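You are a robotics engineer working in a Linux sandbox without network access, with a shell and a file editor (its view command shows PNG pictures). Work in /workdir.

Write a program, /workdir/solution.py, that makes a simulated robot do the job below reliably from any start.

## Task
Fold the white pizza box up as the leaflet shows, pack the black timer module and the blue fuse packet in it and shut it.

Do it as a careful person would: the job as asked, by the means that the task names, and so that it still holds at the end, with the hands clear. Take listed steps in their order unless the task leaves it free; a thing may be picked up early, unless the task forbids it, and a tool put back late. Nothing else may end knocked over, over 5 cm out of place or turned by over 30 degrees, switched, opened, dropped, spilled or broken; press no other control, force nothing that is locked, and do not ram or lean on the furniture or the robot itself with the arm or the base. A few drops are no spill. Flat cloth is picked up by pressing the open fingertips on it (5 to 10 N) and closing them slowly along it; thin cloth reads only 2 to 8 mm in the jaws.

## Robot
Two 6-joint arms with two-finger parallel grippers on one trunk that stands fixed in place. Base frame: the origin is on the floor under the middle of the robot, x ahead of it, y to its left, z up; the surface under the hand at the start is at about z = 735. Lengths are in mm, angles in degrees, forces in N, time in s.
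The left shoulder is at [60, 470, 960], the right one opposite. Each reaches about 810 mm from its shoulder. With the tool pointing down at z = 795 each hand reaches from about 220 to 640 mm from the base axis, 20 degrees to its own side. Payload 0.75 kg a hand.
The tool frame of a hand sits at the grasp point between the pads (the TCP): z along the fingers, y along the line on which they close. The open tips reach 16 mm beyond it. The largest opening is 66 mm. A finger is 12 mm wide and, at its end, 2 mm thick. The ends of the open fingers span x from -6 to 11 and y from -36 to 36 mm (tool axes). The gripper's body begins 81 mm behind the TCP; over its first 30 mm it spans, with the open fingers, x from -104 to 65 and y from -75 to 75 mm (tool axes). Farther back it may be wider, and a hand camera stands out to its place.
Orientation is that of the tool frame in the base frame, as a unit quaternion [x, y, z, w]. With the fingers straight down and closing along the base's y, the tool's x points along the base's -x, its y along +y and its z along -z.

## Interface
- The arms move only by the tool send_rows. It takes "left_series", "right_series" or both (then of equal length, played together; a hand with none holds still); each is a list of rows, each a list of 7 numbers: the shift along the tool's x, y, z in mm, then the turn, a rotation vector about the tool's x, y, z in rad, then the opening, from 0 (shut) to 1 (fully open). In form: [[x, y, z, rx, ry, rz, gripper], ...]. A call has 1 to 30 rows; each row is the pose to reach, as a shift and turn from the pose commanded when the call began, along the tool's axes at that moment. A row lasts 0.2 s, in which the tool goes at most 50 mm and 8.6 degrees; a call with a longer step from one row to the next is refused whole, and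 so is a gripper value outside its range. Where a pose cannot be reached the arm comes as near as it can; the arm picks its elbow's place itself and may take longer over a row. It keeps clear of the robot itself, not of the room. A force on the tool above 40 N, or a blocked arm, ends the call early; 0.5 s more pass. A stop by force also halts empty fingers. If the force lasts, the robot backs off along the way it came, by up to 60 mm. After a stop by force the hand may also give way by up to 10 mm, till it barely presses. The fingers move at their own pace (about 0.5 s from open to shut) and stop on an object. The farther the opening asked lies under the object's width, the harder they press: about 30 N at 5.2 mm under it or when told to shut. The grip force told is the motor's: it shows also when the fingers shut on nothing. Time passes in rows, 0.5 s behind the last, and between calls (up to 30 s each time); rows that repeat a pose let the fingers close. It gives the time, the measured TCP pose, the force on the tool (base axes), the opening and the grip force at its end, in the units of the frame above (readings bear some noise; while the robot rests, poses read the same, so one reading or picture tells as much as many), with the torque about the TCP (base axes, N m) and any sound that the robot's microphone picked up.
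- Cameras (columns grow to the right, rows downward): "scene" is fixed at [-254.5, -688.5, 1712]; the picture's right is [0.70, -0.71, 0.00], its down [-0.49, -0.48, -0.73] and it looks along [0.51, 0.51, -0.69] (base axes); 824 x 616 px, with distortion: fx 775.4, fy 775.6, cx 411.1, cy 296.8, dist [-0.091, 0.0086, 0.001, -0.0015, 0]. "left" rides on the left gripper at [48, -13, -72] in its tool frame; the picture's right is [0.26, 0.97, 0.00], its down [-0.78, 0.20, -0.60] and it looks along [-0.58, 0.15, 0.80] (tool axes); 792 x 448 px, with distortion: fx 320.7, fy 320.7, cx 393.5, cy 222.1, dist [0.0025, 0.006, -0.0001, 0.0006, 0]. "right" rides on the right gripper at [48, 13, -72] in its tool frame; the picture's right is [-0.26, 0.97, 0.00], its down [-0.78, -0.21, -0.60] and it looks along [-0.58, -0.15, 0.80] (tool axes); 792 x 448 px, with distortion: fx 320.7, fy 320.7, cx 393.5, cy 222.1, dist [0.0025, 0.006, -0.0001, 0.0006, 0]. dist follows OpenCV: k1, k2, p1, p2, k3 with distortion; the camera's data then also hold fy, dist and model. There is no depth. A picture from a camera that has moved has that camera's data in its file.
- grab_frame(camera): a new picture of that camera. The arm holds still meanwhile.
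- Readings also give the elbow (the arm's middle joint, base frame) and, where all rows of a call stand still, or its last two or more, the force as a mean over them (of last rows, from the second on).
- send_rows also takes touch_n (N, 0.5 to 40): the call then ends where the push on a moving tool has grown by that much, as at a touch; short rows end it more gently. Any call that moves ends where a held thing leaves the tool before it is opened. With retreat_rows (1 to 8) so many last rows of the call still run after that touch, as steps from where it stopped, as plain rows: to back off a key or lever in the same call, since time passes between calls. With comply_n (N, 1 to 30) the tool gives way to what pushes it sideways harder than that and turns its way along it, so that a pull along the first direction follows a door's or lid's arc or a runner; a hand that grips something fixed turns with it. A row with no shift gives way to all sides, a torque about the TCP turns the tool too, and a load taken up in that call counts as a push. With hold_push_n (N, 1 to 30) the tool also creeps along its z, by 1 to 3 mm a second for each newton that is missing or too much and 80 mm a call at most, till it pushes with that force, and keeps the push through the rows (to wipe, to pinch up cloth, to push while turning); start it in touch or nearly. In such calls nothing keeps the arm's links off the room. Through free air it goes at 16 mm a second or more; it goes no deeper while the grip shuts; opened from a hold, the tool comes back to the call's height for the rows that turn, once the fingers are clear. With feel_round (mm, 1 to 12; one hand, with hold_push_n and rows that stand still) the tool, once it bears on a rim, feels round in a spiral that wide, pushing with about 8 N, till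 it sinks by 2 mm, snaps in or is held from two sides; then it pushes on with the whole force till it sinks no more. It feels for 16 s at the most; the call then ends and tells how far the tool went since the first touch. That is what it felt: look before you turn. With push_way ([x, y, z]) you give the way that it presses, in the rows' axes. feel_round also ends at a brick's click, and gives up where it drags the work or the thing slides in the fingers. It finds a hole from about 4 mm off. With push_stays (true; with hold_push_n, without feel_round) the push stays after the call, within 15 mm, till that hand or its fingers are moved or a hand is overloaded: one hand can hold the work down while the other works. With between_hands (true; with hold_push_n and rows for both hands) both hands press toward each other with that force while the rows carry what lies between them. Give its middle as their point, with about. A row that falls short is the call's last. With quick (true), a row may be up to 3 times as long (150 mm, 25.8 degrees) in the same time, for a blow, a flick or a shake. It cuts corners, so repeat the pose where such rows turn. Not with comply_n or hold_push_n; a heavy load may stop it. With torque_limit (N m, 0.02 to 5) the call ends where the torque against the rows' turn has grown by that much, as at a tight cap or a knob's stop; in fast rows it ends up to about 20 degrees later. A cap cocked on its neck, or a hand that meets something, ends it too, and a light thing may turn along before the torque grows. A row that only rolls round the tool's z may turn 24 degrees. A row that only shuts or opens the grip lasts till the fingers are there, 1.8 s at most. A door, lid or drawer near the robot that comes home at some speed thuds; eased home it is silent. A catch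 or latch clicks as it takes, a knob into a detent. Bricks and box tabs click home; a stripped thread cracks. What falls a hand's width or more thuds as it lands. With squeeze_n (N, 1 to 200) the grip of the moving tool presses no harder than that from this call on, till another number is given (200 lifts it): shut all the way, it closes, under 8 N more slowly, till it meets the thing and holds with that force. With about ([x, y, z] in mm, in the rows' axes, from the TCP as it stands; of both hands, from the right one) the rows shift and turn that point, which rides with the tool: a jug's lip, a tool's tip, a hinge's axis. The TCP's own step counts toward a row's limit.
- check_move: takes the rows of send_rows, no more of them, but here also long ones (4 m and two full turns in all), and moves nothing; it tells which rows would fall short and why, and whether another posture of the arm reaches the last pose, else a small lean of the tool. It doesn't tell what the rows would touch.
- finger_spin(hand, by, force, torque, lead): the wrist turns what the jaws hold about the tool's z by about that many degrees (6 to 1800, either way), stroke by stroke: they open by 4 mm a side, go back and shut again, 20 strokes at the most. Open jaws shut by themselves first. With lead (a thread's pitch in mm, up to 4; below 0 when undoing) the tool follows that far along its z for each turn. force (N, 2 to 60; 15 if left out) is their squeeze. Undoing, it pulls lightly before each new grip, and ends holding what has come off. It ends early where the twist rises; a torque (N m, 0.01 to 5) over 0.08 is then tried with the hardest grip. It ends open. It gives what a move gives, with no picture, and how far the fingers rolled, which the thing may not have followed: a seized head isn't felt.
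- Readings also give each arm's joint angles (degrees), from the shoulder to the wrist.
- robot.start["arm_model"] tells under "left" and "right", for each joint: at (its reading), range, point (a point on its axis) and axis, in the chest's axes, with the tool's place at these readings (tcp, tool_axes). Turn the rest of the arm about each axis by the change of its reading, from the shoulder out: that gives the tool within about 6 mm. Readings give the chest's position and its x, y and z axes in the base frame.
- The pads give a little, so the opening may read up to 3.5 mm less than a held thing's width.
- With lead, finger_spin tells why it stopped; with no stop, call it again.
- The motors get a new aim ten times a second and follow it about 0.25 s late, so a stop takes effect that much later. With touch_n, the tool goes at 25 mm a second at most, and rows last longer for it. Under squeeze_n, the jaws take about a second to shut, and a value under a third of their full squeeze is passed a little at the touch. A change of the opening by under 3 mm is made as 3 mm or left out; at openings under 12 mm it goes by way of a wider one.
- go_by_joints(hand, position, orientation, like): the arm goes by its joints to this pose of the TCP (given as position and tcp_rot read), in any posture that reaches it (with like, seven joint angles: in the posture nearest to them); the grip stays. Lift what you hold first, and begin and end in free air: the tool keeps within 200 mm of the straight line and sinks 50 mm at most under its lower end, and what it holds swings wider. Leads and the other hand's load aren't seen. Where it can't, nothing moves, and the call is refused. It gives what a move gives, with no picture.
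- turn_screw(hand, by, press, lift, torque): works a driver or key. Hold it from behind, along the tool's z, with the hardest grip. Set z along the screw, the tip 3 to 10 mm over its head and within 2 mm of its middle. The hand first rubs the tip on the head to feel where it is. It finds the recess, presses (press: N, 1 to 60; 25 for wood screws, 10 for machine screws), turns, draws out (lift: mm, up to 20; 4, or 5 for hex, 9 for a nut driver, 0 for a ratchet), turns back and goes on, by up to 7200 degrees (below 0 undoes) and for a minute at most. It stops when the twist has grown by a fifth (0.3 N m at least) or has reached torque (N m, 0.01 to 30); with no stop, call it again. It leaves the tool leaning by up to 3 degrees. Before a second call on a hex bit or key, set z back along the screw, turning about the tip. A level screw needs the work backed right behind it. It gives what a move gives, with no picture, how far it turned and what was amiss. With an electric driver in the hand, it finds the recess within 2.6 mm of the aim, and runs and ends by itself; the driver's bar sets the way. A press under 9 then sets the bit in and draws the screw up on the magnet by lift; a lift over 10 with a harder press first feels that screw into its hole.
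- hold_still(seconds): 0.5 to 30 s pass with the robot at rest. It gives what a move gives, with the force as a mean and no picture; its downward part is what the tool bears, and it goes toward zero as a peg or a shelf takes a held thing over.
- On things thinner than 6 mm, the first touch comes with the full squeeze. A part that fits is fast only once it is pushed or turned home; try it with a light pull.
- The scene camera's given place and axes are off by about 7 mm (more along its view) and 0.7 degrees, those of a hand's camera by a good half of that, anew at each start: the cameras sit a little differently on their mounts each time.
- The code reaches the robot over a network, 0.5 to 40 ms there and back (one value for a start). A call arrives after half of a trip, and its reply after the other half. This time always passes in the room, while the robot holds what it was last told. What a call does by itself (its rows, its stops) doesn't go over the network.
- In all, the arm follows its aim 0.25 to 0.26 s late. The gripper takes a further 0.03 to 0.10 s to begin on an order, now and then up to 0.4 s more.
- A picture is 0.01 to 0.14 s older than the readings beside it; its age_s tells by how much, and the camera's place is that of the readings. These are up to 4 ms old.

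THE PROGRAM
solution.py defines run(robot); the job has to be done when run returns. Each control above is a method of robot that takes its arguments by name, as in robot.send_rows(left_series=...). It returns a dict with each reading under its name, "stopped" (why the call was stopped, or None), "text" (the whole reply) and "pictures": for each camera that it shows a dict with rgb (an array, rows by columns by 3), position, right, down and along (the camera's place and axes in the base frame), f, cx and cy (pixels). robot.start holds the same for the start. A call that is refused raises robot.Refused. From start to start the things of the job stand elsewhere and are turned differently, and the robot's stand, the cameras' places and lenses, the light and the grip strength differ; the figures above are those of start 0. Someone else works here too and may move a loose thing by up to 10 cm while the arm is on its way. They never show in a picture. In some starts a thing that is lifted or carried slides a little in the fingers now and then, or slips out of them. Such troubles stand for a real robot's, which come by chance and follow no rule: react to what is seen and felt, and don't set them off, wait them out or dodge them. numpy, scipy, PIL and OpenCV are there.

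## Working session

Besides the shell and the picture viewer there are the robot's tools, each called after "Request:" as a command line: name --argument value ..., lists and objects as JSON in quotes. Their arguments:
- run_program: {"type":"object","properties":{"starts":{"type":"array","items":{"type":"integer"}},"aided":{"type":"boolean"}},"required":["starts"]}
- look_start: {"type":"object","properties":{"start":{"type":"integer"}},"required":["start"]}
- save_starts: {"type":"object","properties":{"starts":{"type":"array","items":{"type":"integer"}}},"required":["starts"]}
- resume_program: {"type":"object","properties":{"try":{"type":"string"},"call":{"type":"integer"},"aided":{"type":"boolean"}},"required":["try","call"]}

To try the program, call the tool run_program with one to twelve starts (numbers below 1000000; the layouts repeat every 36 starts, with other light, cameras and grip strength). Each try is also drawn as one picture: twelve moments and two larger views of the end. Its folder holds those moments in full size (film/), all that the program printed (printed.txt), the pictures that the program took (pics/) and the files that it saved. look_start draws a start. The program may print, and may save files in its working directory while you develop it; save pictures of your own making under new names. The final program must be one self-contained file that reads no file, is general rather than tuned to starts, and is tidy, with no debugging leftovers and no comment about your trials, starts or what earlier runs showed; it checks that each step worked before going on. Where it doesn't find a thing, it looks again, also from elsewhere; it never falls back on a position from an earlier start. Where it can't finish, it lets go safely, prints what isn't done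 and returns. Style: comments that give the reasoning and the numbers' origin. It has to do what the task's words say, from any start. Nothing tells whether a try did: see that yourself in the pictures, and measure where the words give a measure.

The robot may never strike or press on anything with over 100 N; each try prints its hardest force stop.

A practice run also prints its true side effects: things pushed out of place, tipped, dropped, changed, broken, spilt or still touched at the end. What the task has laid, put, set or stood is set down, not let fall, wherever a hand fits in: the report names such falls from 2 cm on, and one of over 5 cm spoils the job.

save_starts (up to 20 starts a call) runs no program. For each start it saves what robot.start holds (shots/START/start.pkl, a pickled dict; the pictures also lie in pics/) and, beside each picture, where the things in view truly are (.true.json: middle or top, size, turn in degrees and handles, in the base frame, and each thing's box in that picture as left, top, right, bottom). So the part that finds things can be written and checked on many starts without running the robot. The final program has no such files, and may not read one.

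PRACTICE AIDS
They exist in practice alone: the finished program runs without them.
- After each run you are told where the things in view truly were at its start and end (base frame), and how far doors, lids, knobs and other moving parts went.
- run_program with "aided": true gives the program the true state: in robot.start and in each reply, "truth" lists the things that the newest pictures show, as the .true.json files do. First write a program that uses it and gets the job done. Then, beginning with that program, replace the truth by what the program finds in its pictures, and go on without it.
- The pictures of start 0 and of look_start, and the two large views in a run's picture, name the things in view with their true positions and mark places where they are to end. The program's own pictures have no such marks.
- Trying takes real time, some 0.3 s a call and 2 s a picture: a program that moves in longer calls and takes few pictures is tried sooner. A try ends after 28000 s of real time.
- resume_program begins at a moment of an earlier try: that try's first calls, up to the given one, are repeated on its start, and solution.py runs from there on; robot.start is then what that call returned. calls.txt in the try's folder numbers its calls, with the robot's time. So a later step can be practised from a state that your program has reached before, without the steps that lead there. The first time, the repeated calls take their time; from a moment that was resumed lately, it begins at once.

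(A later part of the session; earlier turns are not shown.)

```bash
cd /workdir && cat src/c_box.py src/d_vision.py
```

```text
# ---------------------------------------------------------------- the box
def both_halves(points):
    return points + [(-u, v) for u, v in points[::-1]]


# The flat blank in (u, v), measured in close pictures. For each panel: the panel that it hangs on,
# the middle of that crease, the direction from the crease to the free edge, and the outline.
CARD = 3.
PANELS = {
    'base': (None, (0, 0), (0, 0), both_halves([(91.5, -61.5), (91.5, 61.5)])),
    'front': ('base', (0, -61.5), (0, -1), both_halves([(92.8, -104.5), (92.8, -61.5)])),
    'top': ('front', (0, -104.5), (0, -1), both_halves([(88.9, -111.3), (88.9, -104.5)])),
    'inner': ('top', (0, -111.3), (0, -1), both_halves(
        [(33, -152.3), (34, -155.3), (67, -155.3), (68, -152.3), (85.4, -152.3), (88.5, -111.3)])),
    'back': ('base', (0, 61.5), (0, 1), both_halves([(91.45, 61.5), (91.45, 104.7)])),
    'lid': ('back', (0, 104.7), (0, 1), both_halves([(87.9, 104.7), (87.9, 217.7)])),
    'flap': ('lid', (0, 217.7), (0, 1), both_halves([(82.3, 217.7), (70.8, 252.2)]))}
PANELS.update({
    name + tag: (parent, (s * crease[0], crease[1]), (s * way[0], way[1]), [(s * u, v) for u, v in outline][::s])
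    for s, tag in ((-1, '-'), (1, '+')) for name, parent, crease, way, outline in (
        ('side', 'base', (91.5, 0), (1, 0), [(91.5, -58.4), (134.3, -58.4), (134.3, 58.4), (91.5, 58.4)]),
        ('front ear', 'side' + tag, (113.3, -58.2), (0, -1),
         [(94.5, -114.1), (122.3, -114.1), (132.2, -94), (132.2, -58.2), (94.5, -58.2)]),
        ('back ear', 'side' + tag, (113.3, 58.2), (0, 1),
         [(94.5, 58.2), (132.3, 58.2), (132.3, 88.5), (122.5, 108.4), (94.5, 108.4)]),
        ('wing', 'lid', (86.9, 173), (1, 0),
         [(86.9, 110.3), (94, 111.5), (100.6, 116.2), (109.3, 126.3), (116.3, 137.9), (121.9, 149.5),
          (121.9, 197.3), (86.9, 211.2)]))})
SLOTS = [[(u, -52.8), (u + 36.6, -52.8), (u + 36.6, -57.45), (u, -57.45)] for u in (-68.5, 31.9)]
NAMES = list(PANELS)
PARENT = [NAMES.index(parent) if parent else -1 for parent, *_ in PANELS.values()]
CREASE = np.array([[*panel[1], 0.] for panel in PANELS.values()])
AXIS = np.array([[way[1], -way[0], 0.] for _, _, way, _ in PANELS.values()])
WALL = 46.    # height of the rolled front wall
ROLLED = {'front': 89., 'top': 83., 'inner': 96.}    # its creases once the tabs are in the slots
SHUT = {'back': 87., 'lid': 94., 'flap': 86.}    # the lid's once the flap is tucked in behind it


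def family(i):
    """A panel and all those that it hangs on."""
    return [i] + family(PARENT[i]) if i >= 0 else []


CARRIES = np.array([[j in family(i) for i in range(len(NAMES))] for j in range(len(NAMES))])


def covers(name, point, margin=0.):
    return cv2.pointPolygonTest(np.float32(PANELS[name][3]), (float(point[0]), float(point[1])), True) > -margin


def panel_points():
    """Points about 10 mm apart all over the card, and the panel of each."""
    found = []
    for i, name in enumerate(NAMES):
        low, high = np.min(PANELS[name][3], 0), np.max(PANELS[name][3], 0)
        grid = product(*(np.linspace(a, b, int((b - a) / 11) + 2) for a, b in zip(low, high)))
        found += [(u, v, 0, i) for u, v in grid if covers(name, (u, v), 2)]
    return np.array(found)[:, :3], np.array(found)[:, 3].astype(int)


POINTS, POINT_PANEL = panel_points()


class Box:
    """Where the base lies (x, y, yaw) and how far each crease is folded."""

    def __init__(self, place=(0, 0, 0), angles=()):
        self.place = np.array(place, float)
        self.angle = {**dict.fromkeys(NAMES, 0.), **dict(angles)}
        self.R, self.origin = Rz(self.place[2]), np.array([*self.place[:2], 0])
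        self.U, self.V = self.R.T[:2]

    def but(self, angles=(), place=None):
        return Box(self.place if place is None else place, {**self.angle, **dict(angles)})

    def total(self, *names):
        return sum(self.angle[name] for name in names)

    @property
    def rolled(self):
        """Let go without being latched, the front wall springs back to about 52 degrees."""
        return self.angle['front'] > 78 and self.total(*ROLLED) > 240

    @property
    def shut(self):
        """Let go without being tucked in, back wall and lid spring back to about 50 degrees each."""
        return self.rolled and self.angle['back'] > 72 and self.total('back', 'lid') > 160

    def locked(self):
        """The angles that the latched front wall and the tucked flap leave no choice in."""
        walls = {name + tag: 89.5 for name in ('side', 'front ear') for tag in '-+'}
        return {**ROLLED, **walls, **{name: SHUT[name] for name in ('back', 'flap') if self.shut}} if self.rolled else {}

    def at(self, u, v, h=0.):
        return self.origin + self.R @ [u, v, TABLE + h]

    def local(self, point):
        return (point - self.at(0, 0)) @ self.R

    def placed(self, pose):
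        """A pose worked out for a box at the origin, carried over to this one."""
        return pose.but(point=self.origin + self.R @ pose.point, R=self.R @ pose.R, load=self.R @ pose.load)

    def frames(self):
        """For every panel the turn and shift that take (u, v, 0) of the blank to its middle plane."""
        R, t = rmat(AXIS * np.array([self.angle[name] for name in NAMES])[:, None]), np.zeros((len(NAMES), 3))
        R[0], t[0] = self.R, self.at(0, 0, CARD / 2)
        for i, parent in list(enumerate(PARENT))[1:]:
            R[i] = R[parent] @ R[i]
            t[i] = t[parent] + (R[parent] - R[i]) @ CREASE[i]
        return R, t

    def on(self, name, u, v, side=0):
        """A point of a panel, on its inner face (side 1) or outer face (-1), and the panel's axes."""
        R, t = (part[NAMES.index(name)] for part in self.frames())
        return t + R @ [u, v, side * CARD / 2], R

    def crease(self, name):
        """Middle of a crease, the way its panel points when unfolded, and the panel's depth."""
        parent, crease, way, outline = PANELS[name]
        point, R = self.on(parent, *crease)
        return point, R @ [*way, 0], ((np.array(outline) - crease) @ way).max()

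    def points(self):
        R, t = self.frames()
        return t[POINT_PANEL] + np.einsum('nij,nj->ni', R[POINT_PANEL], POINTS)

    def rim(self):
        """The corners of all panels, and points 15 mm apart at most between them."""
        rings = (t + np.array(PANELS[name][3]) @ R[:, :2].T for name, R, t in zip(NAMES, *self.frames()))
        return np.vstack([np.linspace(a, b, int(norm(b - a) / 15) + 1, False)
                          for ring in rings for a, b in zip(ring, np.roll(ring, -1, 0))])

    def standing(self):
        """Small balls that cover whatever stands up from the table."""
        points = self.points()
        return np.insert(points[points[:, 2] > TABLE + 8], 3, 3., axis=1)


# ---------------------------------------------------------------- seeing the box
class View:
    """A picture, with the camera's position p and axes R (right, down, along)."""

    def __init__(self, picture, p=None, R=None):
        self.picture, self.rgb = picture, np.float32(picture['rgb'])
        self.p = np.array(picture['position'], float) if p is None else p
        self.R = np.column_stack([picture[axis] for axis in ('right', 'down', 'along')]) if R is None else R
        grey = cv2.GaussianBlur(self.rgb.mean(2), (0, 0), .6)
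        self.white = max(np.percentile(grey, 98), 150)
        # Logarithms, so that an edge counts the same in shadow. Brown cut edges are darkest in blue.
        self.bright, self.blue = np.log(grey + 8), np.log(cv2.GaussianBlur(self.rgb[..., 2], (0, 0), .6) + 8)
        # The robot is black and, unlike a cut edge or a slot, broad.
        robot = cv2.morphologyEx(np.uint8(grey < .3 * self.white), cv2.MORPH_OPEN, np.ones((9, 9), np.uint8))
        self.clear = 1 - cv2.dilate(robot, np.ones((11, 11), np.uint8))

    def move(self, change):
        self.p, self.R = self.p + change[:3], rmat(change[3:]) @ self.R

    def project(self, points):
        x, y, depth = np.moveaxis((points - self.p) @ self.R, -1, 0)
        x, y = (np.clip(c / np.maximum(depth, 1), -1.6, 1.6) for c in (x, y))
        (k1, k2, p1, p2, k3), r2, lens = self.picture['dist'], x * x + y * y, self.picture
        radial = 1 + r2 * (k1 + r2 * (k2 + r2 * k3))
        return np.stack([lens['f'] * (x * radial + 2 * p1 * x * y + p2 * (r2 + 2 * x * x)) + lens['cx'],
                         lens['fy'] * (y * radial + 2 * p2 * x * y + p1 * (r2 + 2 * y * y)) + lens['cy']], -1)

    def sees(self, pixels):
        return sample(self.clear, pixels, 0, 'constant') > 0


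def sample(image, pixels, order=1, mode='nearest'):
    return map_coordinates(image, [pixels[..., 1], pixels[..., 0]], order=order, mode=mode)


def outline_points():
    """Points 6 mm apart along all outlines: panel, (u, v, 0), outward direction, and the panel whose
    crease runs there (-1 on a cut edge)."""
    found = []
    for i, ring in [*enumerate(panel[3] for panel in PANELS.values()), *((0, slot) for slot in SLOTS)]:
        joined = [j for j in range(len(NAMES)) if i == PARENT[j] or j == PARENT[i]] if ring not in SLOTS else []
        for a, b in zip(np.array(ring), np.roll(ring, -1, 0)):
            out, count = unit(np.array([b[1] - a[1], a[0] - b[0]])), int(norm(b - a) / 6)
            for point in (a + (b - a) * (k + .5) / count for k in range(count)):
                crease = max((max(i, j) for j in joined if covers(NAMES[j], point + out)), default=-1)
                found.append((i, *point, 0, *out, 0, crease))
    found = np.array(found)
    return found[:, 0].astype(int), found[:, 1:4], found[:, 4:7], found[:, 7].astype(int)


EDGE_PANEL, EDGE_POINT, EDGE_OUT, EDGE_CREASE = outline_points()
CORNER = np.array([-140, -160])    # (u, v) of the first cell of the 1 mm masks of the panels
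MASKS = np.array([cv2.fillPoly(np.zeros((420, 281), np.uint8), [np.int32(np.round(panel[3] - CORNER))], 1)
                  for panel in PANELS.values()], bool)


def card_on_ray(eye, points, R, t):
    """For every panel and point: how far behind the point the line of sight meets that panel (nan: nowhere)."""
    eyes, rays = np.einsum('pi,pij->pj', eye - t, R), unit(points - eye) @ R
    far = -eyes[:, 2:] / np.where(np.abs(rays[..., 2]) < 1e-6, 1e-6, rays[..., 2])
    cell = np.clip(eyes[:, None, :2] + far[..., None] * rays[..., :2] - CORNER + .5, 0, [280, 419]).astype(int)
    met = MASKS[np.arange(len(R))[:, None], cell[..., 1], cell[..., 0]]
    return np.where(met, far - norm(points - eye, axis=1), np.nan)


class Edges:
    """The edges that a view should show of a box, and how the picture answers across each of them.

    A face that looks up is lit, so its border is a step from bright to darker. Of a steep panel the
    cut edge itself is seen, as a dark line.
    """

    def __init__(self, view, box, reach, panels=None):
        pick = np.arange(len(EDGE_PANEL)) if panels is None else np.flatnonzero(panels[EDGE_PANEL])
        (R, t), panel, crease = box.frames(), EDGE_PANEL[pick], EDGE_CREASE[pick]
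        middle = t[panel] + np.einsum('nij,nj->ni', R[panel], EDGE_POINT[pick])
        out, inner, eye = np.einsum('nij,nj->ni', R[panel], EDGE_OUT[pick]), R[panel, :, 2], unit(view.p - middle)
        facing, cut = (eye * inner).sum(1), (eye * out).sum(1)
        face = inner * np.sign(facing)[:, None]
        step = (face[:, 2] > .45) & (np.abs(facing) > .3)
        # Creases are rounded, so their outer edge lies short of the corner.
        points = middle + CARD / 2 * np.where(crease[:, None] >= 0, .7 * (face + out), face * step[:, None])
        ridge = (facing < -.55) & (face[:, 2] > .8) & (np.array([box.angle[name] for name in NAMES])[crease] > 60)
        other = np.arange(len(NAMES))[:, None] != panel
        ahead, beyond = (np.where(other, card_on_ray(view.p, points + out * d, R, t), np.nan) for d in (-1, 3.5))
        pixel, scale = view.project(points), view.picture['f'] / norm(view.p - points, axis=1)
        along = view.project(points + np.cross(inner, out)) - pixel
        good = view.sees(pixel) & (norm(along, axis=1) > .4 * scale) & ~(ahead < -3).any(0) & ~(beyond < -5).any(0)
        good &= np.where(crease >= 0, ridge, np.where(step, np.isnan(beyond).all(0) | (cut > .6), cut > .4))
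        self.view, self.panel, self.points = view, panel[good], points[good]
        self.pixel, along, step = pixel[good], along[good], step[good]
        across = unit(along[:, ::-1] * [1, -1])
        across *= np.sign(((view.project(self.points + out[good]) - self.pixel) * across).sum(1))[:, None]
        # Pixels that an edge moves across itself for each mm that its point moves along x, y and z.
        self.gain = np.column_stack([((view.project(self.points + d) - self.pixel) * across).sum(1) for d in (X, Y, Z)])
        self.across, self.offsets = across, np.arange(-reach, reach + .1, .5)
        line = self.pixel[:, None] + across[:, None] * self.offsets[:, None]
        half = np.where(step, 1.1, cut[good] * scale[good] * CARD / 2 + 1.3)[:, None, None] * across[:, None]

        def profile(image, rows, side):
            """Averaged over 6 mm of edge, about the pitch of the flutes that show in a cut."""
            return sum(sample(image, (line + side * half + along[:, None] * d)[rows]) for d in (-2.2, 0, 2.2)) / 3
        contrast = np.zeros(line.shape[:2])
        contrast[step] = profile(view.bright, step, -1) - profile(view.bright, step, 1)
        before, centre, after = (profile(view.blue, ~step, side) for side in (-1, 0, 1))
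        contrast[~step] = .7 * np.minimum(before, after) + .15 * (before + after) - centre
        self.answer = np.maximum(contrast, 0) / (np.abs(contrast) + .2) * view.sees(line)

    def peaks(self):
        """Strength and exact offset of the local maxima of the answers."""
        a, b, c = self.answer[:, :-2], self.answer[:, 1:-1], self.answer[:, 2:]
        strength = np.where((b > a) & (b >= c), np.maximum(b - .2, 0), 0)
        return strength, self.offsets[1:-1] + np.clip(.25 * (c - a) / np.maximum(2 * b - a - c, 1e-6), -.25, .25)

    def confirmed(self):
        """Which edges the picture shows within about a pixel of where they should be."""
        strength, offset = self.peaks()
        return ((strength > .12) & (np.abs(offset) < 1.3)).any(1)

    def by_box(self, box):
        """Pixels that each edge moves per mm or degree of x, y, yaw and each crease."""
        R, t = box.frames()
        axes, hinges = np.einsum('pij,pj->pi', R, AXIS), t + np.einsum('pij,pj->pi', R, CREASE)
        axes[0] = Z
        swing = np.radians(np.cross(axes[:, None], self.points - hinges[:, None]))
        return np.column_stack([self.gain[:, :2], ((swing * self.gain).sum(2) * CARRIES[:, self.panel]).T])

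    def by_camera(self):
        return -np.column_stack([self.gain, np.radians(np.cross(self.points - self.view.p, self.gain))])


def fit_edges(edges, slopes, prior, spread, widths):
    """The change of parameters that lays the edges on nearby peaks, looked for in narrowing windows,
    and its information matrix. `prior` and `spread` are what is expected of that change."""
    strength, offset = (np.vstack(part) for part in zip(*(e.peaks() for e in edges)))
    change, pull = np.zeros(len(prior)), np.diag(1 / np.square(spread))
    for width in np.repeat(widths, 3):
        weight = strength * np.exp(-.5 * ((offset - (slopes @ change)[:, None]) / width) ** 2)
        total = weight.sum(1) + 1e-9
        trust = slopes.T * total / (total + .1) / max(width, 1) ** 2
        information = trust @ slopes + pull
        change = np.linalg.solve(information, trust @ ((weight * offset).sum(1) / total) + pull @ prior)
    return change, information


def search_place(views, box, shift, turn, blur, panels=None):
    """The best place for the box on a grid of shifts and turns, forgiving `blur` pixels."""
    edges = [Edges(view, box, 1.2 * shift + 3 * turn, panels) for view in views]
    answer = maximum_filter1d(np.vstack([e.answer for e in edges]), int(4 * blur) + 1, axis=1)
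    slopes = np.vstack([e.by_box(box)[:, :3] for e in edges])
    shifts = np.arange(-(shift // (1.5 * blur)), shift // (1.5 * blur) + 1) * 1.5 * blur
    grid = np.array(list(product(shifts, shifts, np.linspace(-turn, turn, 2 * int(turn / blur * 1.5) + 1))))
    scores = np.zeros(len(grid))
    for slope, row in zip(slopes, answer):
        scores += np.interp(grid @ slope, edges[0].offsets, row, 0, 0)
    return box.but(place=box.place + grid[scores.argmax()])


def merit(views, box, panels=None, reach=1.):
    """Edges that are within `reach` pixels of where the box has them count for it, missing ones against it."""
    return sum(np.clip(Edges(view, box, reach, panels).answer.max(1) * 5 - 1.2, -1, 1).sum() for view in views)


def search_angles(views, box, name, choices, price=.03, reach=1.):
    """The box with each of several sets of angles, those first that the pictures show best.
    Each degree of change has its price in merit."""
    def score(angles):
        change = sum(abs(angle - box.angle[crease]) for crease, angle in angles.items())
        return merit(views, box.but(angles), CARRIES[NAMES.index(name)], reach) - price * change
    return [box.but(angles) for angles in sorted(choices, key=score, reverse=True)]


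def search_crease(views, box, name, price):
    angles = np.arange(-10, 93, 2) if name in ('front', 'back', 'lid') else np.arange(-12, 125, 3)
    return search_angles(views, box, name, [{name: a} for a in angles], price)[0]


def refine(views, box, spread, widths, place_spread=(20, 20, 10), sway=np.zeros((0, 6))):
    """Fit place and creases together. `spread` tells how far each crease may be from where it is,
    and the rows of `sway` how far the cameras may be shifted and turned."""
    box, spread = box.but(box.locked()), {**spread, **dict.fromkeys(box.locked(), .01)}
    expected = np.array([*box.place, *(box.angle[name] for name in NAMES[1:]), *[0] * len(sway)])
    state, spread = expected.copy(), [*place_spread, *(spread.get(name, 1.5) for name in NAMES[1:]), *[1] * len(sway)]
    for window in (widths, (1, .7)):
        edges = [Edges(view, box, 2 * widths[0] + 2) for view in views]
        slopes = np.vstack([np.hstack([e.by_box(box), e.by_camera() @ sway.T]) for e in edges])
        change = fit_edges(edges, slopes, expected - state, spread, window)[0]
        state += change
        box = Box(state[:3], zip(NAMES[1:], state[3:]))
        for view in views:
            view.move(change[len(NAMES) + 2:] @ sway)
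    return box


def refine_close(view, box, loose, fingertip):
    """The same for a close view. In a cramped posture the hand may be tipped by a degree about its fingertips."""
    tips = [[*np.radians(np.cross(axis, view.p - fingertip)), *axis] for axis in (.6 * X, .6 * Y)]
    return refine([view], box, dict.fromkeys(loose, 4), (9, 6, 4, 2.5), (2, 2, 1), np.array([[*Z, 0, 0, 0], *tips]))


def agreement(views, box):
    """For each panel, how many of its edge points the views confirm and how many they should."""
    edges = [Edges(view, box, 2) for view in views]
    panel, confirmed = np.concatenate([e.panel for e in edges]), np.concatenate([e.confirmed() for e in edges])
    return np.bincount(panel, confirmed, len(NAMES)), np.bincount(panel, minlength=len(NAMES))


def locate_camera(view, box, doubt):
    """Move a view's camera, which may be off by `doubt` mm at the box, till the box fits the picture.
    Returns the information matrix of its shift and turn."""
    found = search_place([view], box, doubt, doubt / 9, 1 + doubt / 20)
    view.p, view.R = box.origin + box.R @ found.R.T @ (view.p - found.origin), box.R @ found.R.T @ view.R
    for widths in ((3 + doubt / 12, 4, 3), (3, 2, 1.4), (1, .7)):
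        edges = Edges(view, box, 2 * widths[0] + 2)
        change, information = fit_edges([edges], edges.by_camera(), np.zeros(6), [30] * 3 + [5] * 3, widths)
        view.move(change)
    return information


def fit_front(views, box):
    """The front wall's three creases have to be looked for together: latched, or sprung back part way."""
    curls = ((0, 0), (30, 8), (54, 8), (54, 32), (54, 48), (42, 62))
    loose = [dict(zip(ROLLED, (front, *curl))) for curl in curls for front in range(0, 70, 2)]
    boxes = [box.but(ROLLED), *search_angles(views, box, 'front', loose, reach=1.5)[:4]]
    return max((refine(views, b, dict.fromkeys(ROLLED, 10), (3, 2)) for b in boxes), key=lambda b: merit(views, b))


def fit_lid(views, box):
    """Likewise the back wall and the lid, which show few edges of their own once the wings stand up."""
    loose = [{'back': back, 'lid': lid} for back in range(4, 53, 8) for lid in np.arange(-4, 70, 2.5)]
    boxes = [refine(views, b, {'back': 5, 'lid': 5}, (4, 3, 2)) for b in search_angles(views, box, 'back', loose, reach=2.5)[:5]]
    boxes = [box.but(SHUT), *(search_crease(views, b, 'flap', .1) for b in boxes)]
    return max((refine(views, b, dict.fromkeys(SHUT, 3), (3, 2)) for b in boxes), key=lambda b: merit(views, b))


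def fit_creases(views, box, names):
    """Look for these creases over their whole range, and for any other whose panel is not where it was."""
    for price in (.03, .4):
        if 'top' in names or 'front' in names and box.rolled:
            box, names = fit_front(views, box), set(names) - set(ROLLED)
        if 'back' in names and box.total('wing-', 'wing+') > 140:
            box, names = fit_lid(views, box), set(names) - set(SHUT)
        for name in sorted(set(names) - set(box.locked()), key=NAMES.index):
            box = search_crease(views, box, name, price)
        box = refine(views, box, {**dict.fromkeys(NAMES, 2.5), **dict.fromkeys(names, 6)}, (2.5, 1.6))
        confirmed, expected = agreement(views, box)
        names = {NAMES[j] for i in np.flatnonzero((expected >= 6) & (confirmed < .5 * expected)) for j in family(i)[:-1]}
        if not names:
            break
    return box


def track(views, box, result):
    """The box that the views show, given the last one and the angles that some creases should have now.

    The search spreads out from the last place, since the box may have slipped or been moved.
    """
    shifts = np.array(list(product(range(-110, 111, 55), range(-110, 111, 55), (0, -22, 22))))
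    shifts, found = shifts[np.argsort(norm(shifts * [1, 1, 2], axis=1))], []

    def share(candidate):
        confirmed, expected = (n.sum() for n in agreement(views, candidate))
        return confirmed / max(expected, 50)
    for group in (shifts[:1], shifts[1:19], shifts[19:]):
        guesses = [refine(views, search_place(views, box.but(angles, box.place + shift), 36, 13, 2.5), dict.fromkeys(result, 8), (4, 3, 2))
                   for shift in group for angles in ([result, {}] if result else [{}])]
        for guess in sorted(guesses, key=share, reverse=True)[:2]:
            found.append(fit_creases(views, guess, result))
        if max(map(share, found)) > .75:
            break
    best = max(found, key=lambda candidate: merit(views, candidate))
    # The shut box shows mostly thin edges, of which fewer are confirmed.
    return best.but(place=(*best.place[:2], wrap(best.place[2]))) if share(best) > (.5 if best.shut else .6) else None
```

```bash
cd /workdir && cat src/e_room.py src/f_plan.py
```

```text
# ---------------------------------------------------------------- the table and what is on it
CELL = 4.
MAP_X, MAP_Y = np.arange(100, 900, CELL), np.arange(-560, 560, CELL)
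MAP = np.stack(np.meshgrid(MAP_X, MAP_Y, indexing='ij'), -1)
TRUNK_X, TRUNK_Z = 180., 838.    # front and top of the robot's own trunk


def from_above(view, height, cells=MAP):
    """The colours that a view shows on a level plane, and where it shows that plane steeply enough."""
    points = np.insert(cells, 2, TABLE + height, axis=-1)
    pixels = view.project(points)
    colour = cv2.remap(cv2.GaussianBlur(view.rgb, (0, 0), 1), np.float32(pixels), None, cv2.INTER_LINEAR)
    inside = ((pixels > 0) & (pixels < view.rgb.shape[1::-1])).all(-1) & (unit(view.p - points)[..., 2] > .4)
    return colour, inside & ((points - view.p) @ view.R[:, 2] > 0), view.sees(pixels)


def footprint(box, shape=MAP.shape[:2], corner=MAP[0, 0]):
    """Map of the cells under a box."""
    cells = np.zeros(shape, np.uint8)
    for name, R, t in zip(NAMES, *box.frames()):
        outline = ((t + np.array(PANELS[name][3]) @ R[:, :2].T)[:, :2] - corner) / CELL
        cv2.fillPoly(cells, [np.int32(outline[:, ::-1] * 16)], 1, shift=4)
    return cells


def grown(cells, by):
    return distance_transform_edt(cells == 0) * CELL <= by


def outline_matches(view, box):
    """Likely places of a box anywhere on the table, best first: white inside its outline, not around it."""
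    colour, inside, clear = from_above(view, CARD)
    least = colour.min(2)
    white = np.float32(np.clip((least / np.percentile(least[inside], 97) - .76) * 8, -1, 1) * inside * clear)
    found = []
    for yaw in range(-180, 180, 4):
        shape = footprint(box.but(place=(0, 0, yaw)), (151, 151), -75 * CELL)
        ring = grown(shape, 28) & (shape == 0)
        score = cv2.filter2D(white, -1, np.float32(shape / shape.sum() - ring / ring.sum()), borderType=cv2.BORDER_CONSTANT)
        found.append((score.max(), *MAP.reshape(-1, 2)[score.argmax()], yaw))
    best = []
    for _, *place in sorted(found, reverse=True):
        if all(abs(wrap(place[2] - other.place[2])) > 40 for other in best):
            best.append(box.but(place=place))
    return best[:3]


class Room:
    """Where the table begins and what stands on it, from calibrated views of the flat blank."""

    def __init__(self, views, box):
        blank = grown(footprint(box), 8)
        ring = grown(blank, 24) & ~blank
        seen, mat, wood, green = np.zeros((4, *blank.shape))
        for view in views:
            colour, inside, clear = from_above(view, 0)
            colour, clear = np.log(colour + 8), inside & clear
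            if (ring & clear).sum() > 100:
                # Tints are taken against the mat beside the blank, which cancels the camera's colour cast.
                r, g, b = np.moveaxis(colour - np.median(colour[ring & clear], 0), -1, 0)
                seen += clear
                mat += clear & (np.abs(r - b) < .11) & (np.abs(2 * g - r - b) < .11) & (g < .3)
                wood += clear & (r - b > .35) & (r > g) & (r - b < .9)
                green += clear & (2 * g - r - b > .2) & (g > r)
        mat, wood, green = (votes > seen * .5 for votes in (mat, wood, green))
        mat = cv2.morphologyEx(np.uint8(mat), cv2.MORPH_OPEN, np.ones((3, 3), np.uint8)) > 0
        labels = cv2.connectedComponents(np.uint8(mat | blank))[1]
        mat &= labels == labels[blank][0]
        # The mat begins a centimetre behind the table's edge; the blank hides some of that line.
        first = mat.argmax(0)
        usable = mat.any(0) & ~blank[first - 2, np.arange(len(first))] & (seen[first - 2, np.arange(len(first))] > 0)
        if usable.sum() < 20:
            raise Trouble('the edge of the table was not seen')
        self.line = least_squares(lambda c: np.polyval(c, MAP_Y[usable]) - MAP_X[first[usable]],
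                                  [0, np.percentile(MAP_X[first[usable]], 30)], loss='cauchy', f_scale=3).x
        taken = ~(mat | wood | blank) & (seen > 0) & (self.on_table(MAP) > 20)
        taken = cv2.morphologyEx(np.uint8(taken), cv2.MORPH_OPEN, np.ones((5, 5), np.uint8)) > 0
        self.board = np.median(MAP[green & taken], 0) if (green & taken).sum() > 50 else None
        low = np.zeros_like(taken) if self.board is None else norm(MAP - self.board, axis=-1) < 190
        self.to_any, self.to_tall = (distance_transform_edt(~cells) * CELL for cells in (taken, taken & ~low))

    def on_table(self, points):
        """How far points lie behind the table's front edge."""
        return points[..., 0] - np.polyval(self.line, points[..., 1])

    def look_up(self, distances, points):
        cell = np.clip((points[..., :2] - MAP[0, 0]) / CELL + .5, 0, np.array(distances.shape) - 1).astype(int)
        return distances[cell[..., 0], cell[..., 1]]

    def card_room(self, points):
        """How far points of the card keep from other things and from the robot."""
        return np.minimum(self.look_up(self.to_any, points), points[..., 0] - TRUNK_X).min(-1)

    def hand_room(self, centres, radii):
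        """The same for the balls of a hand, which may pass over the board and its goods (26 mm high)."""
        low = np.maximum(self.look_up(self.to_any, centres), centres[..., 2] - TABLE - 26)
        return (np.minimum(np.minimum(low, self.look_up(self.to_tall, centres) + 15), trunk_room(centres)) - radii).min(-1)


def trunk_room(points):
    """Distance from the trunk, less the 14 mm that the robot's own check keeps from it and the 6 mm
    by which a pressing hand is commanded beyond its place."""
    return np.hypot(np.maximum(points[..., 0] - TRUNK_X, 0), np.maximum(points[..., 2] - TRUNK_Z, 0)) - 20


def detail(image):
    """What is left of a picture in cells of 1 mm without its broad shading."""
    return cv2.GaussianBlur(np.float32(image), (0, 0), 1.5) - cv2.GaussianBlur(np.float32(image), (0, 0), 6)


class Good:
    """A block to be packed. Seen from above at the height `level` over its foot, it shows a `pattern`
    in the `measure` of red, green and blue."""
    NEARBY = np.stack(np.meshgrid(*[np.arange(-190., 191)] * 2, indexing='ij'), -1)
    CHEQUER = .02 * (-1) ** NEARBY.sum(-1)    # laid over a picture, it keeps faint likenesses from scoring

    def __init__(self, name, size, squeeze, level, measure, pattern):
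        self.name, self.size, self.squeeze = name, np.array(size, float), squeeze
        self.level, self.measure, self.pattern = level, measure, detail(pattern)
        self.foot = self.yaw = None

    def corners(self):
        return self.foot + np.array(list(product((-.5, .5), (-.5, .5), (0,)))) * self.size @ Rz(self.yaw).T

    def match(self, view, near, floor, yaws):
        """The best correlation with the pattern on one floor, and the foot and the yaw that give it."""
        colour = from_above(view, floor + self.level, near + self.NEARBY)[0]
        measure, found = detail(self.measure(*np.moveaxis(colour + 8, -1, 0))), []
        for yaw in yaws:
            cells = self.NEARBY @ Rz(yaw)[:2, :2].T
            turned = cv2.remap(measure, np.float32(cells[..., ::-1] + 190), None, cv2.INTER_LINEAR) + self.CHEQUER
            _, score, _, corner = cv2.minMaxLoc(cv2.matchTemplate(np.float32(turned), self.pattern, cv2.TM_CCOEFF_NORMED))
            i, j = np.add(corner[::-1], np.array(self.pattern.shape) // 2)
            found.append((score, *(near + cells[i, j]), TABLE + floor, yaw))
        return max(found)

    def find(self, view, near, box, least=.65):
        """It lies on the box's floor, on the 9 mm board if there is green around it, or on the table.
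        One that has slipped from the fingers may also lie on a wall, where it looks larger.
        The goods correlate to about 0.85, other things to 0.6 at the most."""
        score, *foot, yaw = max(self.match(view, near[:2], floor, range(0, 360, 8)) for floor in (5, WALL))
        red, green, blue = np.moveaxis(from_above(view, 9, foot[:2] + Rz(np.arange(0, 360, 5))[None, :, :2, 0] * 42)[0], -1, 0)
        beyond = (np.abs(box.local(foot)[:2]) - [90, 60]).max()
        floor = CARD if beyond < 0 else 9. * (np.mean(green * green > 1.15 * red * blue) > .15)
        yaws = yaw + np.add.outer(range(0, 360, 90), range(-6, 7, 2)).ravel()    # the label is nearly square
        score, *foot, yaw = max(self.match(view, near[:2], h, yaws) for h in (floor, WALL)[:1 + (abs(beyond) < 45)])
        if score > least:
            self.foot, self.yaw = np.array(foot), wrap(yaw)
        return score > least


def goods():
    """The timer's top is glossy and may look grey, so it is known by its label and its digits, as measured in
    close pictures. The fuse packet is blue all round; it is a light carton, to be held softly."""
    face = np.zeros((65, 39))
    face[34:63, 7:33], face[8:25, 14:26] = 1, .55
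    return [Good('timer module', (66, 40, 17), 10, 17, lambda r, g, b: np.sqrt((r + g + b) / 300), face),
            Good('fuse packet', (50, 34, 16), 6, 8, lambda r, g, b: np.clip(np.log(b * b / r / g) / 2, 0, .6),
                 np.pad(np.ones((53, 37)), 8))]


# ---------------------------------------------------------------- looking
def outward(arm, point):
    return unit((point - SHOULDER[arm.hand]) * [1, 1, 0])


def parked(arm):
    return Pose(np.array([300, -370 * SIGN[arm.hand], TABLE + 250]), frame(-Z, Y), TIP, OPEN)


def viewing(arm, target, R, distance):
    """The pose that shows a target in the strip of the picture that the fingers leave free."""
    place, axes = MOUNT[arm.hand]
    return Pose(target - distance * R @ axes @ unit(np.array([0, -.4, 1])), R, place, OPEN)


def reachable(arm, pose, margin=5):
    balls = pose.balls()
    return (joint_room(arm.hand, pose.p[None], pose.R[None]) > margin
            and (np.minimum(trunk_room(balls) + 16, balls[:, 2] - TABLE - 50) - balls[:, 3]).min() > 30)


def posts(arm):
    """Poses high over the arm's own half of the table from which to look at the box."""
    s = -SIGN[arm.hand]
    for x, y, h, tilt, roll in product((240, 300, 360, 420), (130, 200, 280), (210, 270, 330), (0, 15, 30), range(-80, 81, 20)):
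        point = np.array([x, s * y, TABLE + h])
        out = outward(arm, point)
        pose = Pose(point, leaning(out, tilt, np.cross(Z, out)) @ Rz(roll), TIP, OPEN)
        if reachable(arm, pose) and (pose.balls() @ [0, s, 0, -1]).min() > 35:
            yield pose


class Eyes:
    """Keeps track of the box."""
    # Errors to expect in Arm.cal, from the robot's description.
    CAL_SPREAD = np.repeat([2.5, 4, .4, 5, .6], [6, 3, 3, 3, 2])

    def __init__(self, bot):
        self.bot, self.box, self.room, self.alarmed = bot, Box(), None, False
        self.posts = {arm: list(posts(arm)) for arm in bot.arms}

    def view(self, camera):
        picture = self.bot.call('grab_frame', camera=camera)['pictures'][camera]
        return View(picture) if camera == 'scene' else View(picture, *getattr(self.bot, camera).camera())

    def aside(self, *arms):
        self.bot.travel({arm: parked(arm) for arm in arms}, 200)

    def lookouts(self, box, changed=(), rank=0):
        """The two lookouts, one for each hand, that show a box best, above all the creases that have changed."""
        points, weight = box.points()[::3], 1 + 3 * CARRIES[[NAMES.index(name) for name in changed]].any(0)[POINT_PANEL[::3]]
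        shown = []
        for arm in self.bot.arms:
            place, axes = MOUNT[arm.hand]
            rays = points - np.array([pose.p + pose.R @ place for pose in self.posts[arm]])[:, None]
            x, y, depth = np.moveaxis(rays @ np.array([pose.R @ axes for pose in self.posts[arm]]), -1, 0)
            # The open fingers leave a strip along the top of the picture and a band down its middle.
            free = (np.abs(x) < 1.1 * depth) & (np.abs(y) < .64 * depth) & ((y < -.27 * depth) | (np.abs(x) < .28 * depth))
            shown.append(free * np.minimum(-unit(rays)[..., 2], .85) ** 2 / np.maximum(depth, 300))
        firsts = np.argsort(-shown[0] @ weight)[rank * 25:][:25]
        worth = np.array([np.sqrt(shown[0][i] + shown[1]) @ weight for i in firsts])
        i, j = np.unravel_index(np.argsort(-worth, axis=None)[rank * 200], worth.shape)
        return {arm: self.posts[arm][k] for arm, k in zip(self.bot.arms, (firsts[i], j))}

    def calibration_poses(self, arm, count):
        """Views of the blank that differ from each other as much as the joints allow."""
        poses = []
        for v, tilt, side, roll, distance in product((-20, 110), (0, 20, 42), (-60, 0, 60), range(-150, 151, 30), (220, 330)):
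            target = self.box.at(0, v)
            out = outward(arm, target)
            pose = viewing(arm, target, leaning(Rz(side) @ out, tilt, np.cross(Z, out)) @ Rz(roll), distance)
            # The hand stays on the robot's side of the blank's far edge, where nothing can stand.
            if reachable(arm, pose, 10) and pose.balls()[:, 0].max() < self.box.at(0, 50)[0] + 90 and pose.point[2] > target[2] + distance * .7:
                poses.append(pose)
        q = np.array([arm.joints_for(pose) for pose in poses]) * [3, 2, 2, 1, 1.5, .6]
        chosen = [int(norm(q - q.mean(0), axis=1).argmin())]
        while len(chosen) < count:
            chosen.append(int(cdist(q, q[chosen]).min(1).argmax()))
        return [poses[i] for i in sorted(chosen, key=lambda i: q[i, 5])]

    def shot(self, arm, doubt, boxes):
        """Take a picture and measure where its camera is, relative to the blank. None if nothing fits."""
        view = self.view(arm.hand)
        p, R = view.p, view.R
        for box in boxes(view):
            for tip in (0 * X, 4 * X, -4 * X, 4 * Y, -4 * Y):
                view.p, view.R = box.at(0, 50) + rmat(tip) @ (p - box.at(0, 50)), rmat(tip) @ R
                information = locate_camera(view, box, doubt)
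                confirmed, expected = (n.sum() for n in agreement([view], box))
                if confirmed > max(50, .85 * expected):
                    # The arm itself repeats to about 0.3 mm and 0.1 degrees, however sharp the picture is.
                    doubts = np.linalg.inv(information) * .25 + np.diag(np.repeat([.3, .1], 3) ** 2)
                    self.box = box
                    return dict(arm=arm, q=arm.q, view=view, p=box.local(view.p), R=box.R.T @ view.R,
                                weight=np.linalg.cholesky(np.linalg.inv(doubts)).T)

    def fit_arms(self, shots):
        """Find the arms' errors and the blank's place that explain the shots. Returns each shot's misfit."""
        arms = [arm for arm in self.bot.arms if any(shot['arm'] is arm for shot in shots)]

        def misfits(x):
            box, cals, out = Box(x[:3]), dict(zip(arms, x[3:].reshape(-1, 17))), []
            for shot in shots:
                p, R = shot['arm'].camera(shot['q'], cals[shot['arm']])
                out += [*shot['weight'] @ [*(p - box.at(*shot['p'])), *rvec(R @ shot['R'].T @ box.R.T)]]
            return np.concatenate([out, (x[:3] - self.box.place) / [25, 25, 3], *(c / self.CAL_SPREAD for c in cals.values())])
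        fit = least_squares(misfits, np.concatenate([self.box.place, *(arm.cal for arm in arms)]), method='lm')
        self.box = Box(fit.x[:3])
        for arm, cal in zip(arms, fit.x[3:].reshape(-1, 17)):
            arm.cal = cal
            arm.goal = Pose(arm.point(), arm.tool()[1], TIP, arm.goal.width)
        return norm(fit.fun[:6 * len(shots)].reshape(-1, 6), axis=1)

    def calibrate(self):
        """Find the flat blank, calibrate both arms on it and map the table."""
        left, right = self.bot.arms
        for attempt in range(3):
            self.aside(left, right)
            guesses, shots = outline_matches(self.view('scene'), Box()), []
            self.box = guesses[0] if attempt != 1 else Box((420, 40, 0))
            for arm in (left, right):
                own = []
                for pose in [self.lookouts(self.box)[arm], *self.calibration_poses(arm, 9)]:
                    self.bot.travel({arm: pose}, 90)
                    shot = self.shot(arm, 70 if len(own) < 2 else 30,
                                     lambda view: [self.box] + ([] if shots + own else guesses + outline_matches(view, Box())))
                    if shot:
                        own.append(shot)
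                        self.fit_arms(own)
                self.aside(arm)
                shots += own
            # Shots that disagree mean that the blank was moved meanwhile.
            misfit = self.fit_arms(shots) if shots else []
            if all(sum(shot['arm'] is arm and m < 8 for shot, m in zip(shots, misfit)) >= 7 for arm in (left, right)):
                for shot in shots:
                    shot['view'].p, shot['view'].R = self.box.at(*shot['p']), self.box.R @ shot['R']
                self.room = Room([shot['view'] for shot in shots], self.box)
                return
        raise Trouble('the blank was not found')

    def lies_well(self):
        return lying_room(self.room, self.box, self.box.place[None])[0] > 4

    def headroom(self, result=()):
        """A height at which the fingertips pass over the box."""
        return max(*(box.points()[:, 2].max() - TABLE + 35 for box in (self.box, self.box.but(result))), 70)

    def glance(self, arm, loose=(), strict=False):
        """Check and sharpen the box's place with the camera of a hand that is already near it."""
        view = self.view(arm.hand)
        box = refine_close(view, self.box, loose, arm.point())
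        confirmed, expected = (n.sum() for n in agreement([view], box))
        if confirmed > .6 * expected:
            self.box = box
        if strict:
            # A second alarm in a row is ignored: the look from above has then found the box in place.
            self.alarmed = not self.alarmed and expected > 15 and confirmed < .45 * expected
            if self.alarmed:
                raise Trouble('the box is no longer where it was')

    def look(self, result, rank):
        """Find the box again from above, after a step that should have brought its creases to `result`."""
        self.bot.travel(self.lookouts(self.box.but(result), result, rank), self.headroom(result))
        box = track([self.view(arm.hand) for arm in self.bot.arms], self.box, result)
        if box is None:
            raise Trouble('the box was not seen')
        self.box = box

    def search(self, good, targets):
        """Look for one of the goods with the right hand's camera, from above each target in turn."""
        arm, card = self.bot.right, self.box.standing()[None]
        for target in (np.array([*xy[:2], TABLE]) for xy in targets):
            out = outward(arm, target)
            poses = (viewing(arm, target, leaning(out, tilt, np.cross(Z, out)) @ Rz(roll), distance)
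                     for tilt, distance, roll in product((10, 25, 40), (260, 330), (0, 45, -45, 90, -90)))
            pose = next((x for x in poses if reachable(arm, x) and gaps(x.balls()[None], card)[0, 0] > 15), None)
            if pose:
                self.bot.travel({arm: pose}, self.headroom())
                if good.find(self.view('right'), target, self.box):
                    return
        raise Trouble(f'the {good.name} was not found')


# ---------------------------------------------------------------- choosing a way and a place
class Strokes:
    """The ways in which one hand could do its part: for each a cost and a few poses of the stroke.

    `card` are balls that the hand has to keep clear of. A hand that `presses` needs the table under
    its tip and keeps its fingers clear too.
    """

    def __init__(self, costs, stroke, card, presses=False):
        self.ways, self.cost, self.presses = list(costs), np.array(list(costs.values()), float), presses
        self.poses = [stroke(*way) for way in self.ways]
        self.p, self.R, self.point, self.balls = (
            np.array([[part(pose) for pose in poses] for poses in self.poses])
            for part in (lambda x: x.p, lambda x: x.R, lambda x: x.point, Pose.balls))
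        body = self.balls[:, :, :len(BODY)]
        near = (self.balls if presses else body).reshape(len(self.ways), -1, 4)
        # The balls are about 5 mm fuller than the hand and the card together.
        self.clear = 5 + np.minimum((body[..., 2] - body[..., 3]).min((1, 2)) - TABLE + 5, gaps(near, card[None])[:, 0])

    def gaps_to(self, other, stages=slice(None)):
        """Room between the two hands for each pair of ways. A hand with one pose stands still.
        Less than 8 mm is heavily marked down."""
        mine, last = self.balls.shape[1], other.balls.shape[1] - 1
        least = np.min([gaps(self.balls[:, k], other.balls[:, min(k, last)]) for k in range(mine)[stages]], 0)
        return np.minimum(least + 2, 5 * (least - 8))

    def rate(self, room, hand, places):
        """For each place of the box and each way: the room that it has, and how far its wrist keeps to its side."""
        turn, origin = Rz(places[:, 2]), places * [1, 1, 0]
        p, point = (origin[:, None, None] + np.einsum('nij,wkj->nwki', turn, x) for x in (self.p, self.point))
        R = turn[:, None, None] @ self.R
        score = np.minimum(joint_room(hand, p, R), self.clear)
        if self.presses:
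            score = np.minimum(score, room.on_table(point).min(-1) + 15)
        n, w = np.nonzero(score > -30)
        balls = self.balls.reshape(len(self.ways), -1, 4)[w]
        centres = origin[n, None] + balls[..., :3] @ turn[n].transpose(0, 2, 1)
        score[n, w] = np.minimum(score[n, w], room.hand_room(centres, balls[..., 3]) + 8)
        return score, ((p - HAND * R[..., 2])[..., 1] * -SIGN[hand]).min(-1)


class Team:
    """The strokes of the working hand, and those of the other hand for each thing that it has to do."""

    def __init__(self, work, *helps, hands=('left', 'right')):
        self.work, self.helps, self.hands = work, helps, hands
        self.gaps = [work.gaps_to(strokes) for strokes in helps]

    def rate(self, room, places):
        """For each place: the best score, and the hand, the way and the helping ways that give it."""
        rows, options = np.arange(len(places)), []
        for index, hand in enumerate(self.hands):
            (score, side), picks = self.work.rate(room, hand, places), []
            for strokes, gap in zip(self.helps, self.gaps):
                own, own_side = strokes.rate(room, 'left' if hand == 'right' else 'right', places)
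                # With the wrists 50 mm apart sideways the forearms cannot cross.
                pair = np.minimum(np.minimum(own[:, None], gap), side[..., None] + own_side[:, None] - 50) - strokes.cost
                picks.append(pair.argmax(2))
                score = np.minimum(score, pair.max(2))
            score = score - self.work.cost
            way = score.argmax(1)
            options.append(np.column_stack([score[rows, way], 0 * rows + index, way, *(pick[rows, way] for pick in picks)]))
        best = np.array(options)[np.array(options)[..., 0].argmax(0), rows]
        return best[:, 0], best[:, 1:].astype(int)

    def scores(self, room, places):
        return np.concatenate([self.rate(room, places[i:i + 30])[0] for i in range(0, len(places), 30)])

    def choose(self, room, place):
        """Score, working hand, its way and the helping ways at one place."""
        (score,), ((hand, way, *picks),) = self.rate(room, np.array([place], float))
        return score, self.hands[hand], self.work.ways[way], [s.ways[i] for s, i in zip(self.helps, picks)]


def fingertip(point, direction, tilt, roll):
    """The shut fingers on a point, leaning toward a compass direction."""
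    way = Rz(direction) @ X
    R = leaning(way, tilt, np.cross(Z, way)) @ Rz(roll)
    return Pose(point, R, low_corner(R))


def fingertip_ways(spots, directions=range(0, 360, 30), tilts=(15, 27, 40), rolls=(0, 90, -90)):
    """A lean of 27 degrees presses best; the first spots are the better ones."""
    return {(spot, direction, tilt, roll): i / 2 + abs(tilt - 27) / 8 for i, spot in enumerate(spots)
            for direction, tilt, roll in product(directions, tilts, rolls)}


GRID = np.stack(np.meshgrid(np.arange(300, 581, 20.), np.arange(-160, 201, 20.), np.arange(-180, 180, 10.), indexing='ij'), -1)
PLACES = GRID.reshape(-1, 3)
SLIDE_MM = np.array([1, 1, 2.5])    # how far the ends of the box go per mm and per degree


def difference(a, b):
    return np.concatenate([(a - b)[..., :2], wrap(a - b)[..., 2:]], -1)


def lying_room(room, box, places):
    """How well the box would lie at these places: clear of other things and well on the table."""
    here = box.but(place=(0, 0, 0))
    points, scores = np.vstack([here.at(0, 0), here.at(0, 110), here.rim()]), []
    for some in np.array_split(places, len(places) // 500 + 1):
        placed = (some * [1, 1, 0])[:, None] + points @ Rz(some[:, 2]).transpose(0, 2, 1)
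        scores += [*np.minimum(room.card_room(placed), (room.on_table(placed[:, :2]) - [45, 0]).min(-1))]
    return np.array(scores)


def routes(room, box):
    """Length of the shortest slide from where the box lies to each place of the grid, and each one's forerunner."""
    tight = np.maximum(18 - lying_room(room, box, PLACES), 0)
    index, edges = np.arange(len(PLACES)).reshape(GRID.shape[:3]), []
    for step in product((-1, 0, 1), repeat=3):
        a, b = index.ravel(), np.roll(index, step, (0, 1, 2)).ravel()
        length = norm(difference(PLACES[a], PLACES[b]) * SLIDE_MM, axis=1)
        # Tight places are not ruled out but dear, since the box may start in one.
        edges.append(np.column_stack([a, b, length * (1 + (tight[a] + tight[b]) ** 2 / 100)])[(0 < length) & (length < 40)])
    a, b, cost = np.vstack(edges).T
    start = norm(difference(PLACES, box.place) * SLIDE_MM, axis=1).argmin()
    length, before = dijkstra(coo_matrix((cost, (a.astype(int), b.astype(int)))), indices=start, return_predecessors=True)
    return np.where(tight > 0, np.inf, length), before


def has_handle(box):
    return max(box.angle['side-'], box.angle['side+']) > 65


def best_place(room, box, coming):
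    """The place of the grid that serves the longest run of the coming steps and is not far to slide to,
    and its score for the first of them. A score of 0 will do; 8 allows for a slide that ends a little off.

    Without a wall to take it by the blank slips under the fingers, so then a slide costs three times as much.
    """
    length = routes(room, box)[0]
    alive = np.flatnonzero(length < max(600, length.min() + 300))
    first = np.full(len(PLACES), -np.inf)
    first[alive] = coming[0].team(box).scores(room, PLACES[alive])
    goals = alive = np.flatnonzero(first >= min(8 if has_handle(box) else 5, first.max() - 3))
    worth = 10 * first - length * (1 if has_handle(box) else 3)
    for done, step in zip(coming, coming[1:]):
        box = box.but(done.result)
        if len(alive) and not step.done(box):
            score = step.team(box).scores(room, PLACES[alive])
            alive, score = alive[score > 3], score[score > 3]
            worth[alive] += 4 * score + (70 if has_handle(box) else 200)    # for a slide saved
    goal = goals[worth[goals].argmax()]
    return goal, first[goal]
```

```bash
cd /workdir && sed -i 's/self.across, self.offsets = across, np.arange(-reach, reach + .1, .5)/self.offsets = np.arange(-reach, reach + .1, .5)/' src/d_vision.py && ./mk.sh && grep -n "self.offsets = " solution.py
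```

```text
702:        self.offsets = np.arange(-reach, reach + .1, .5)
```

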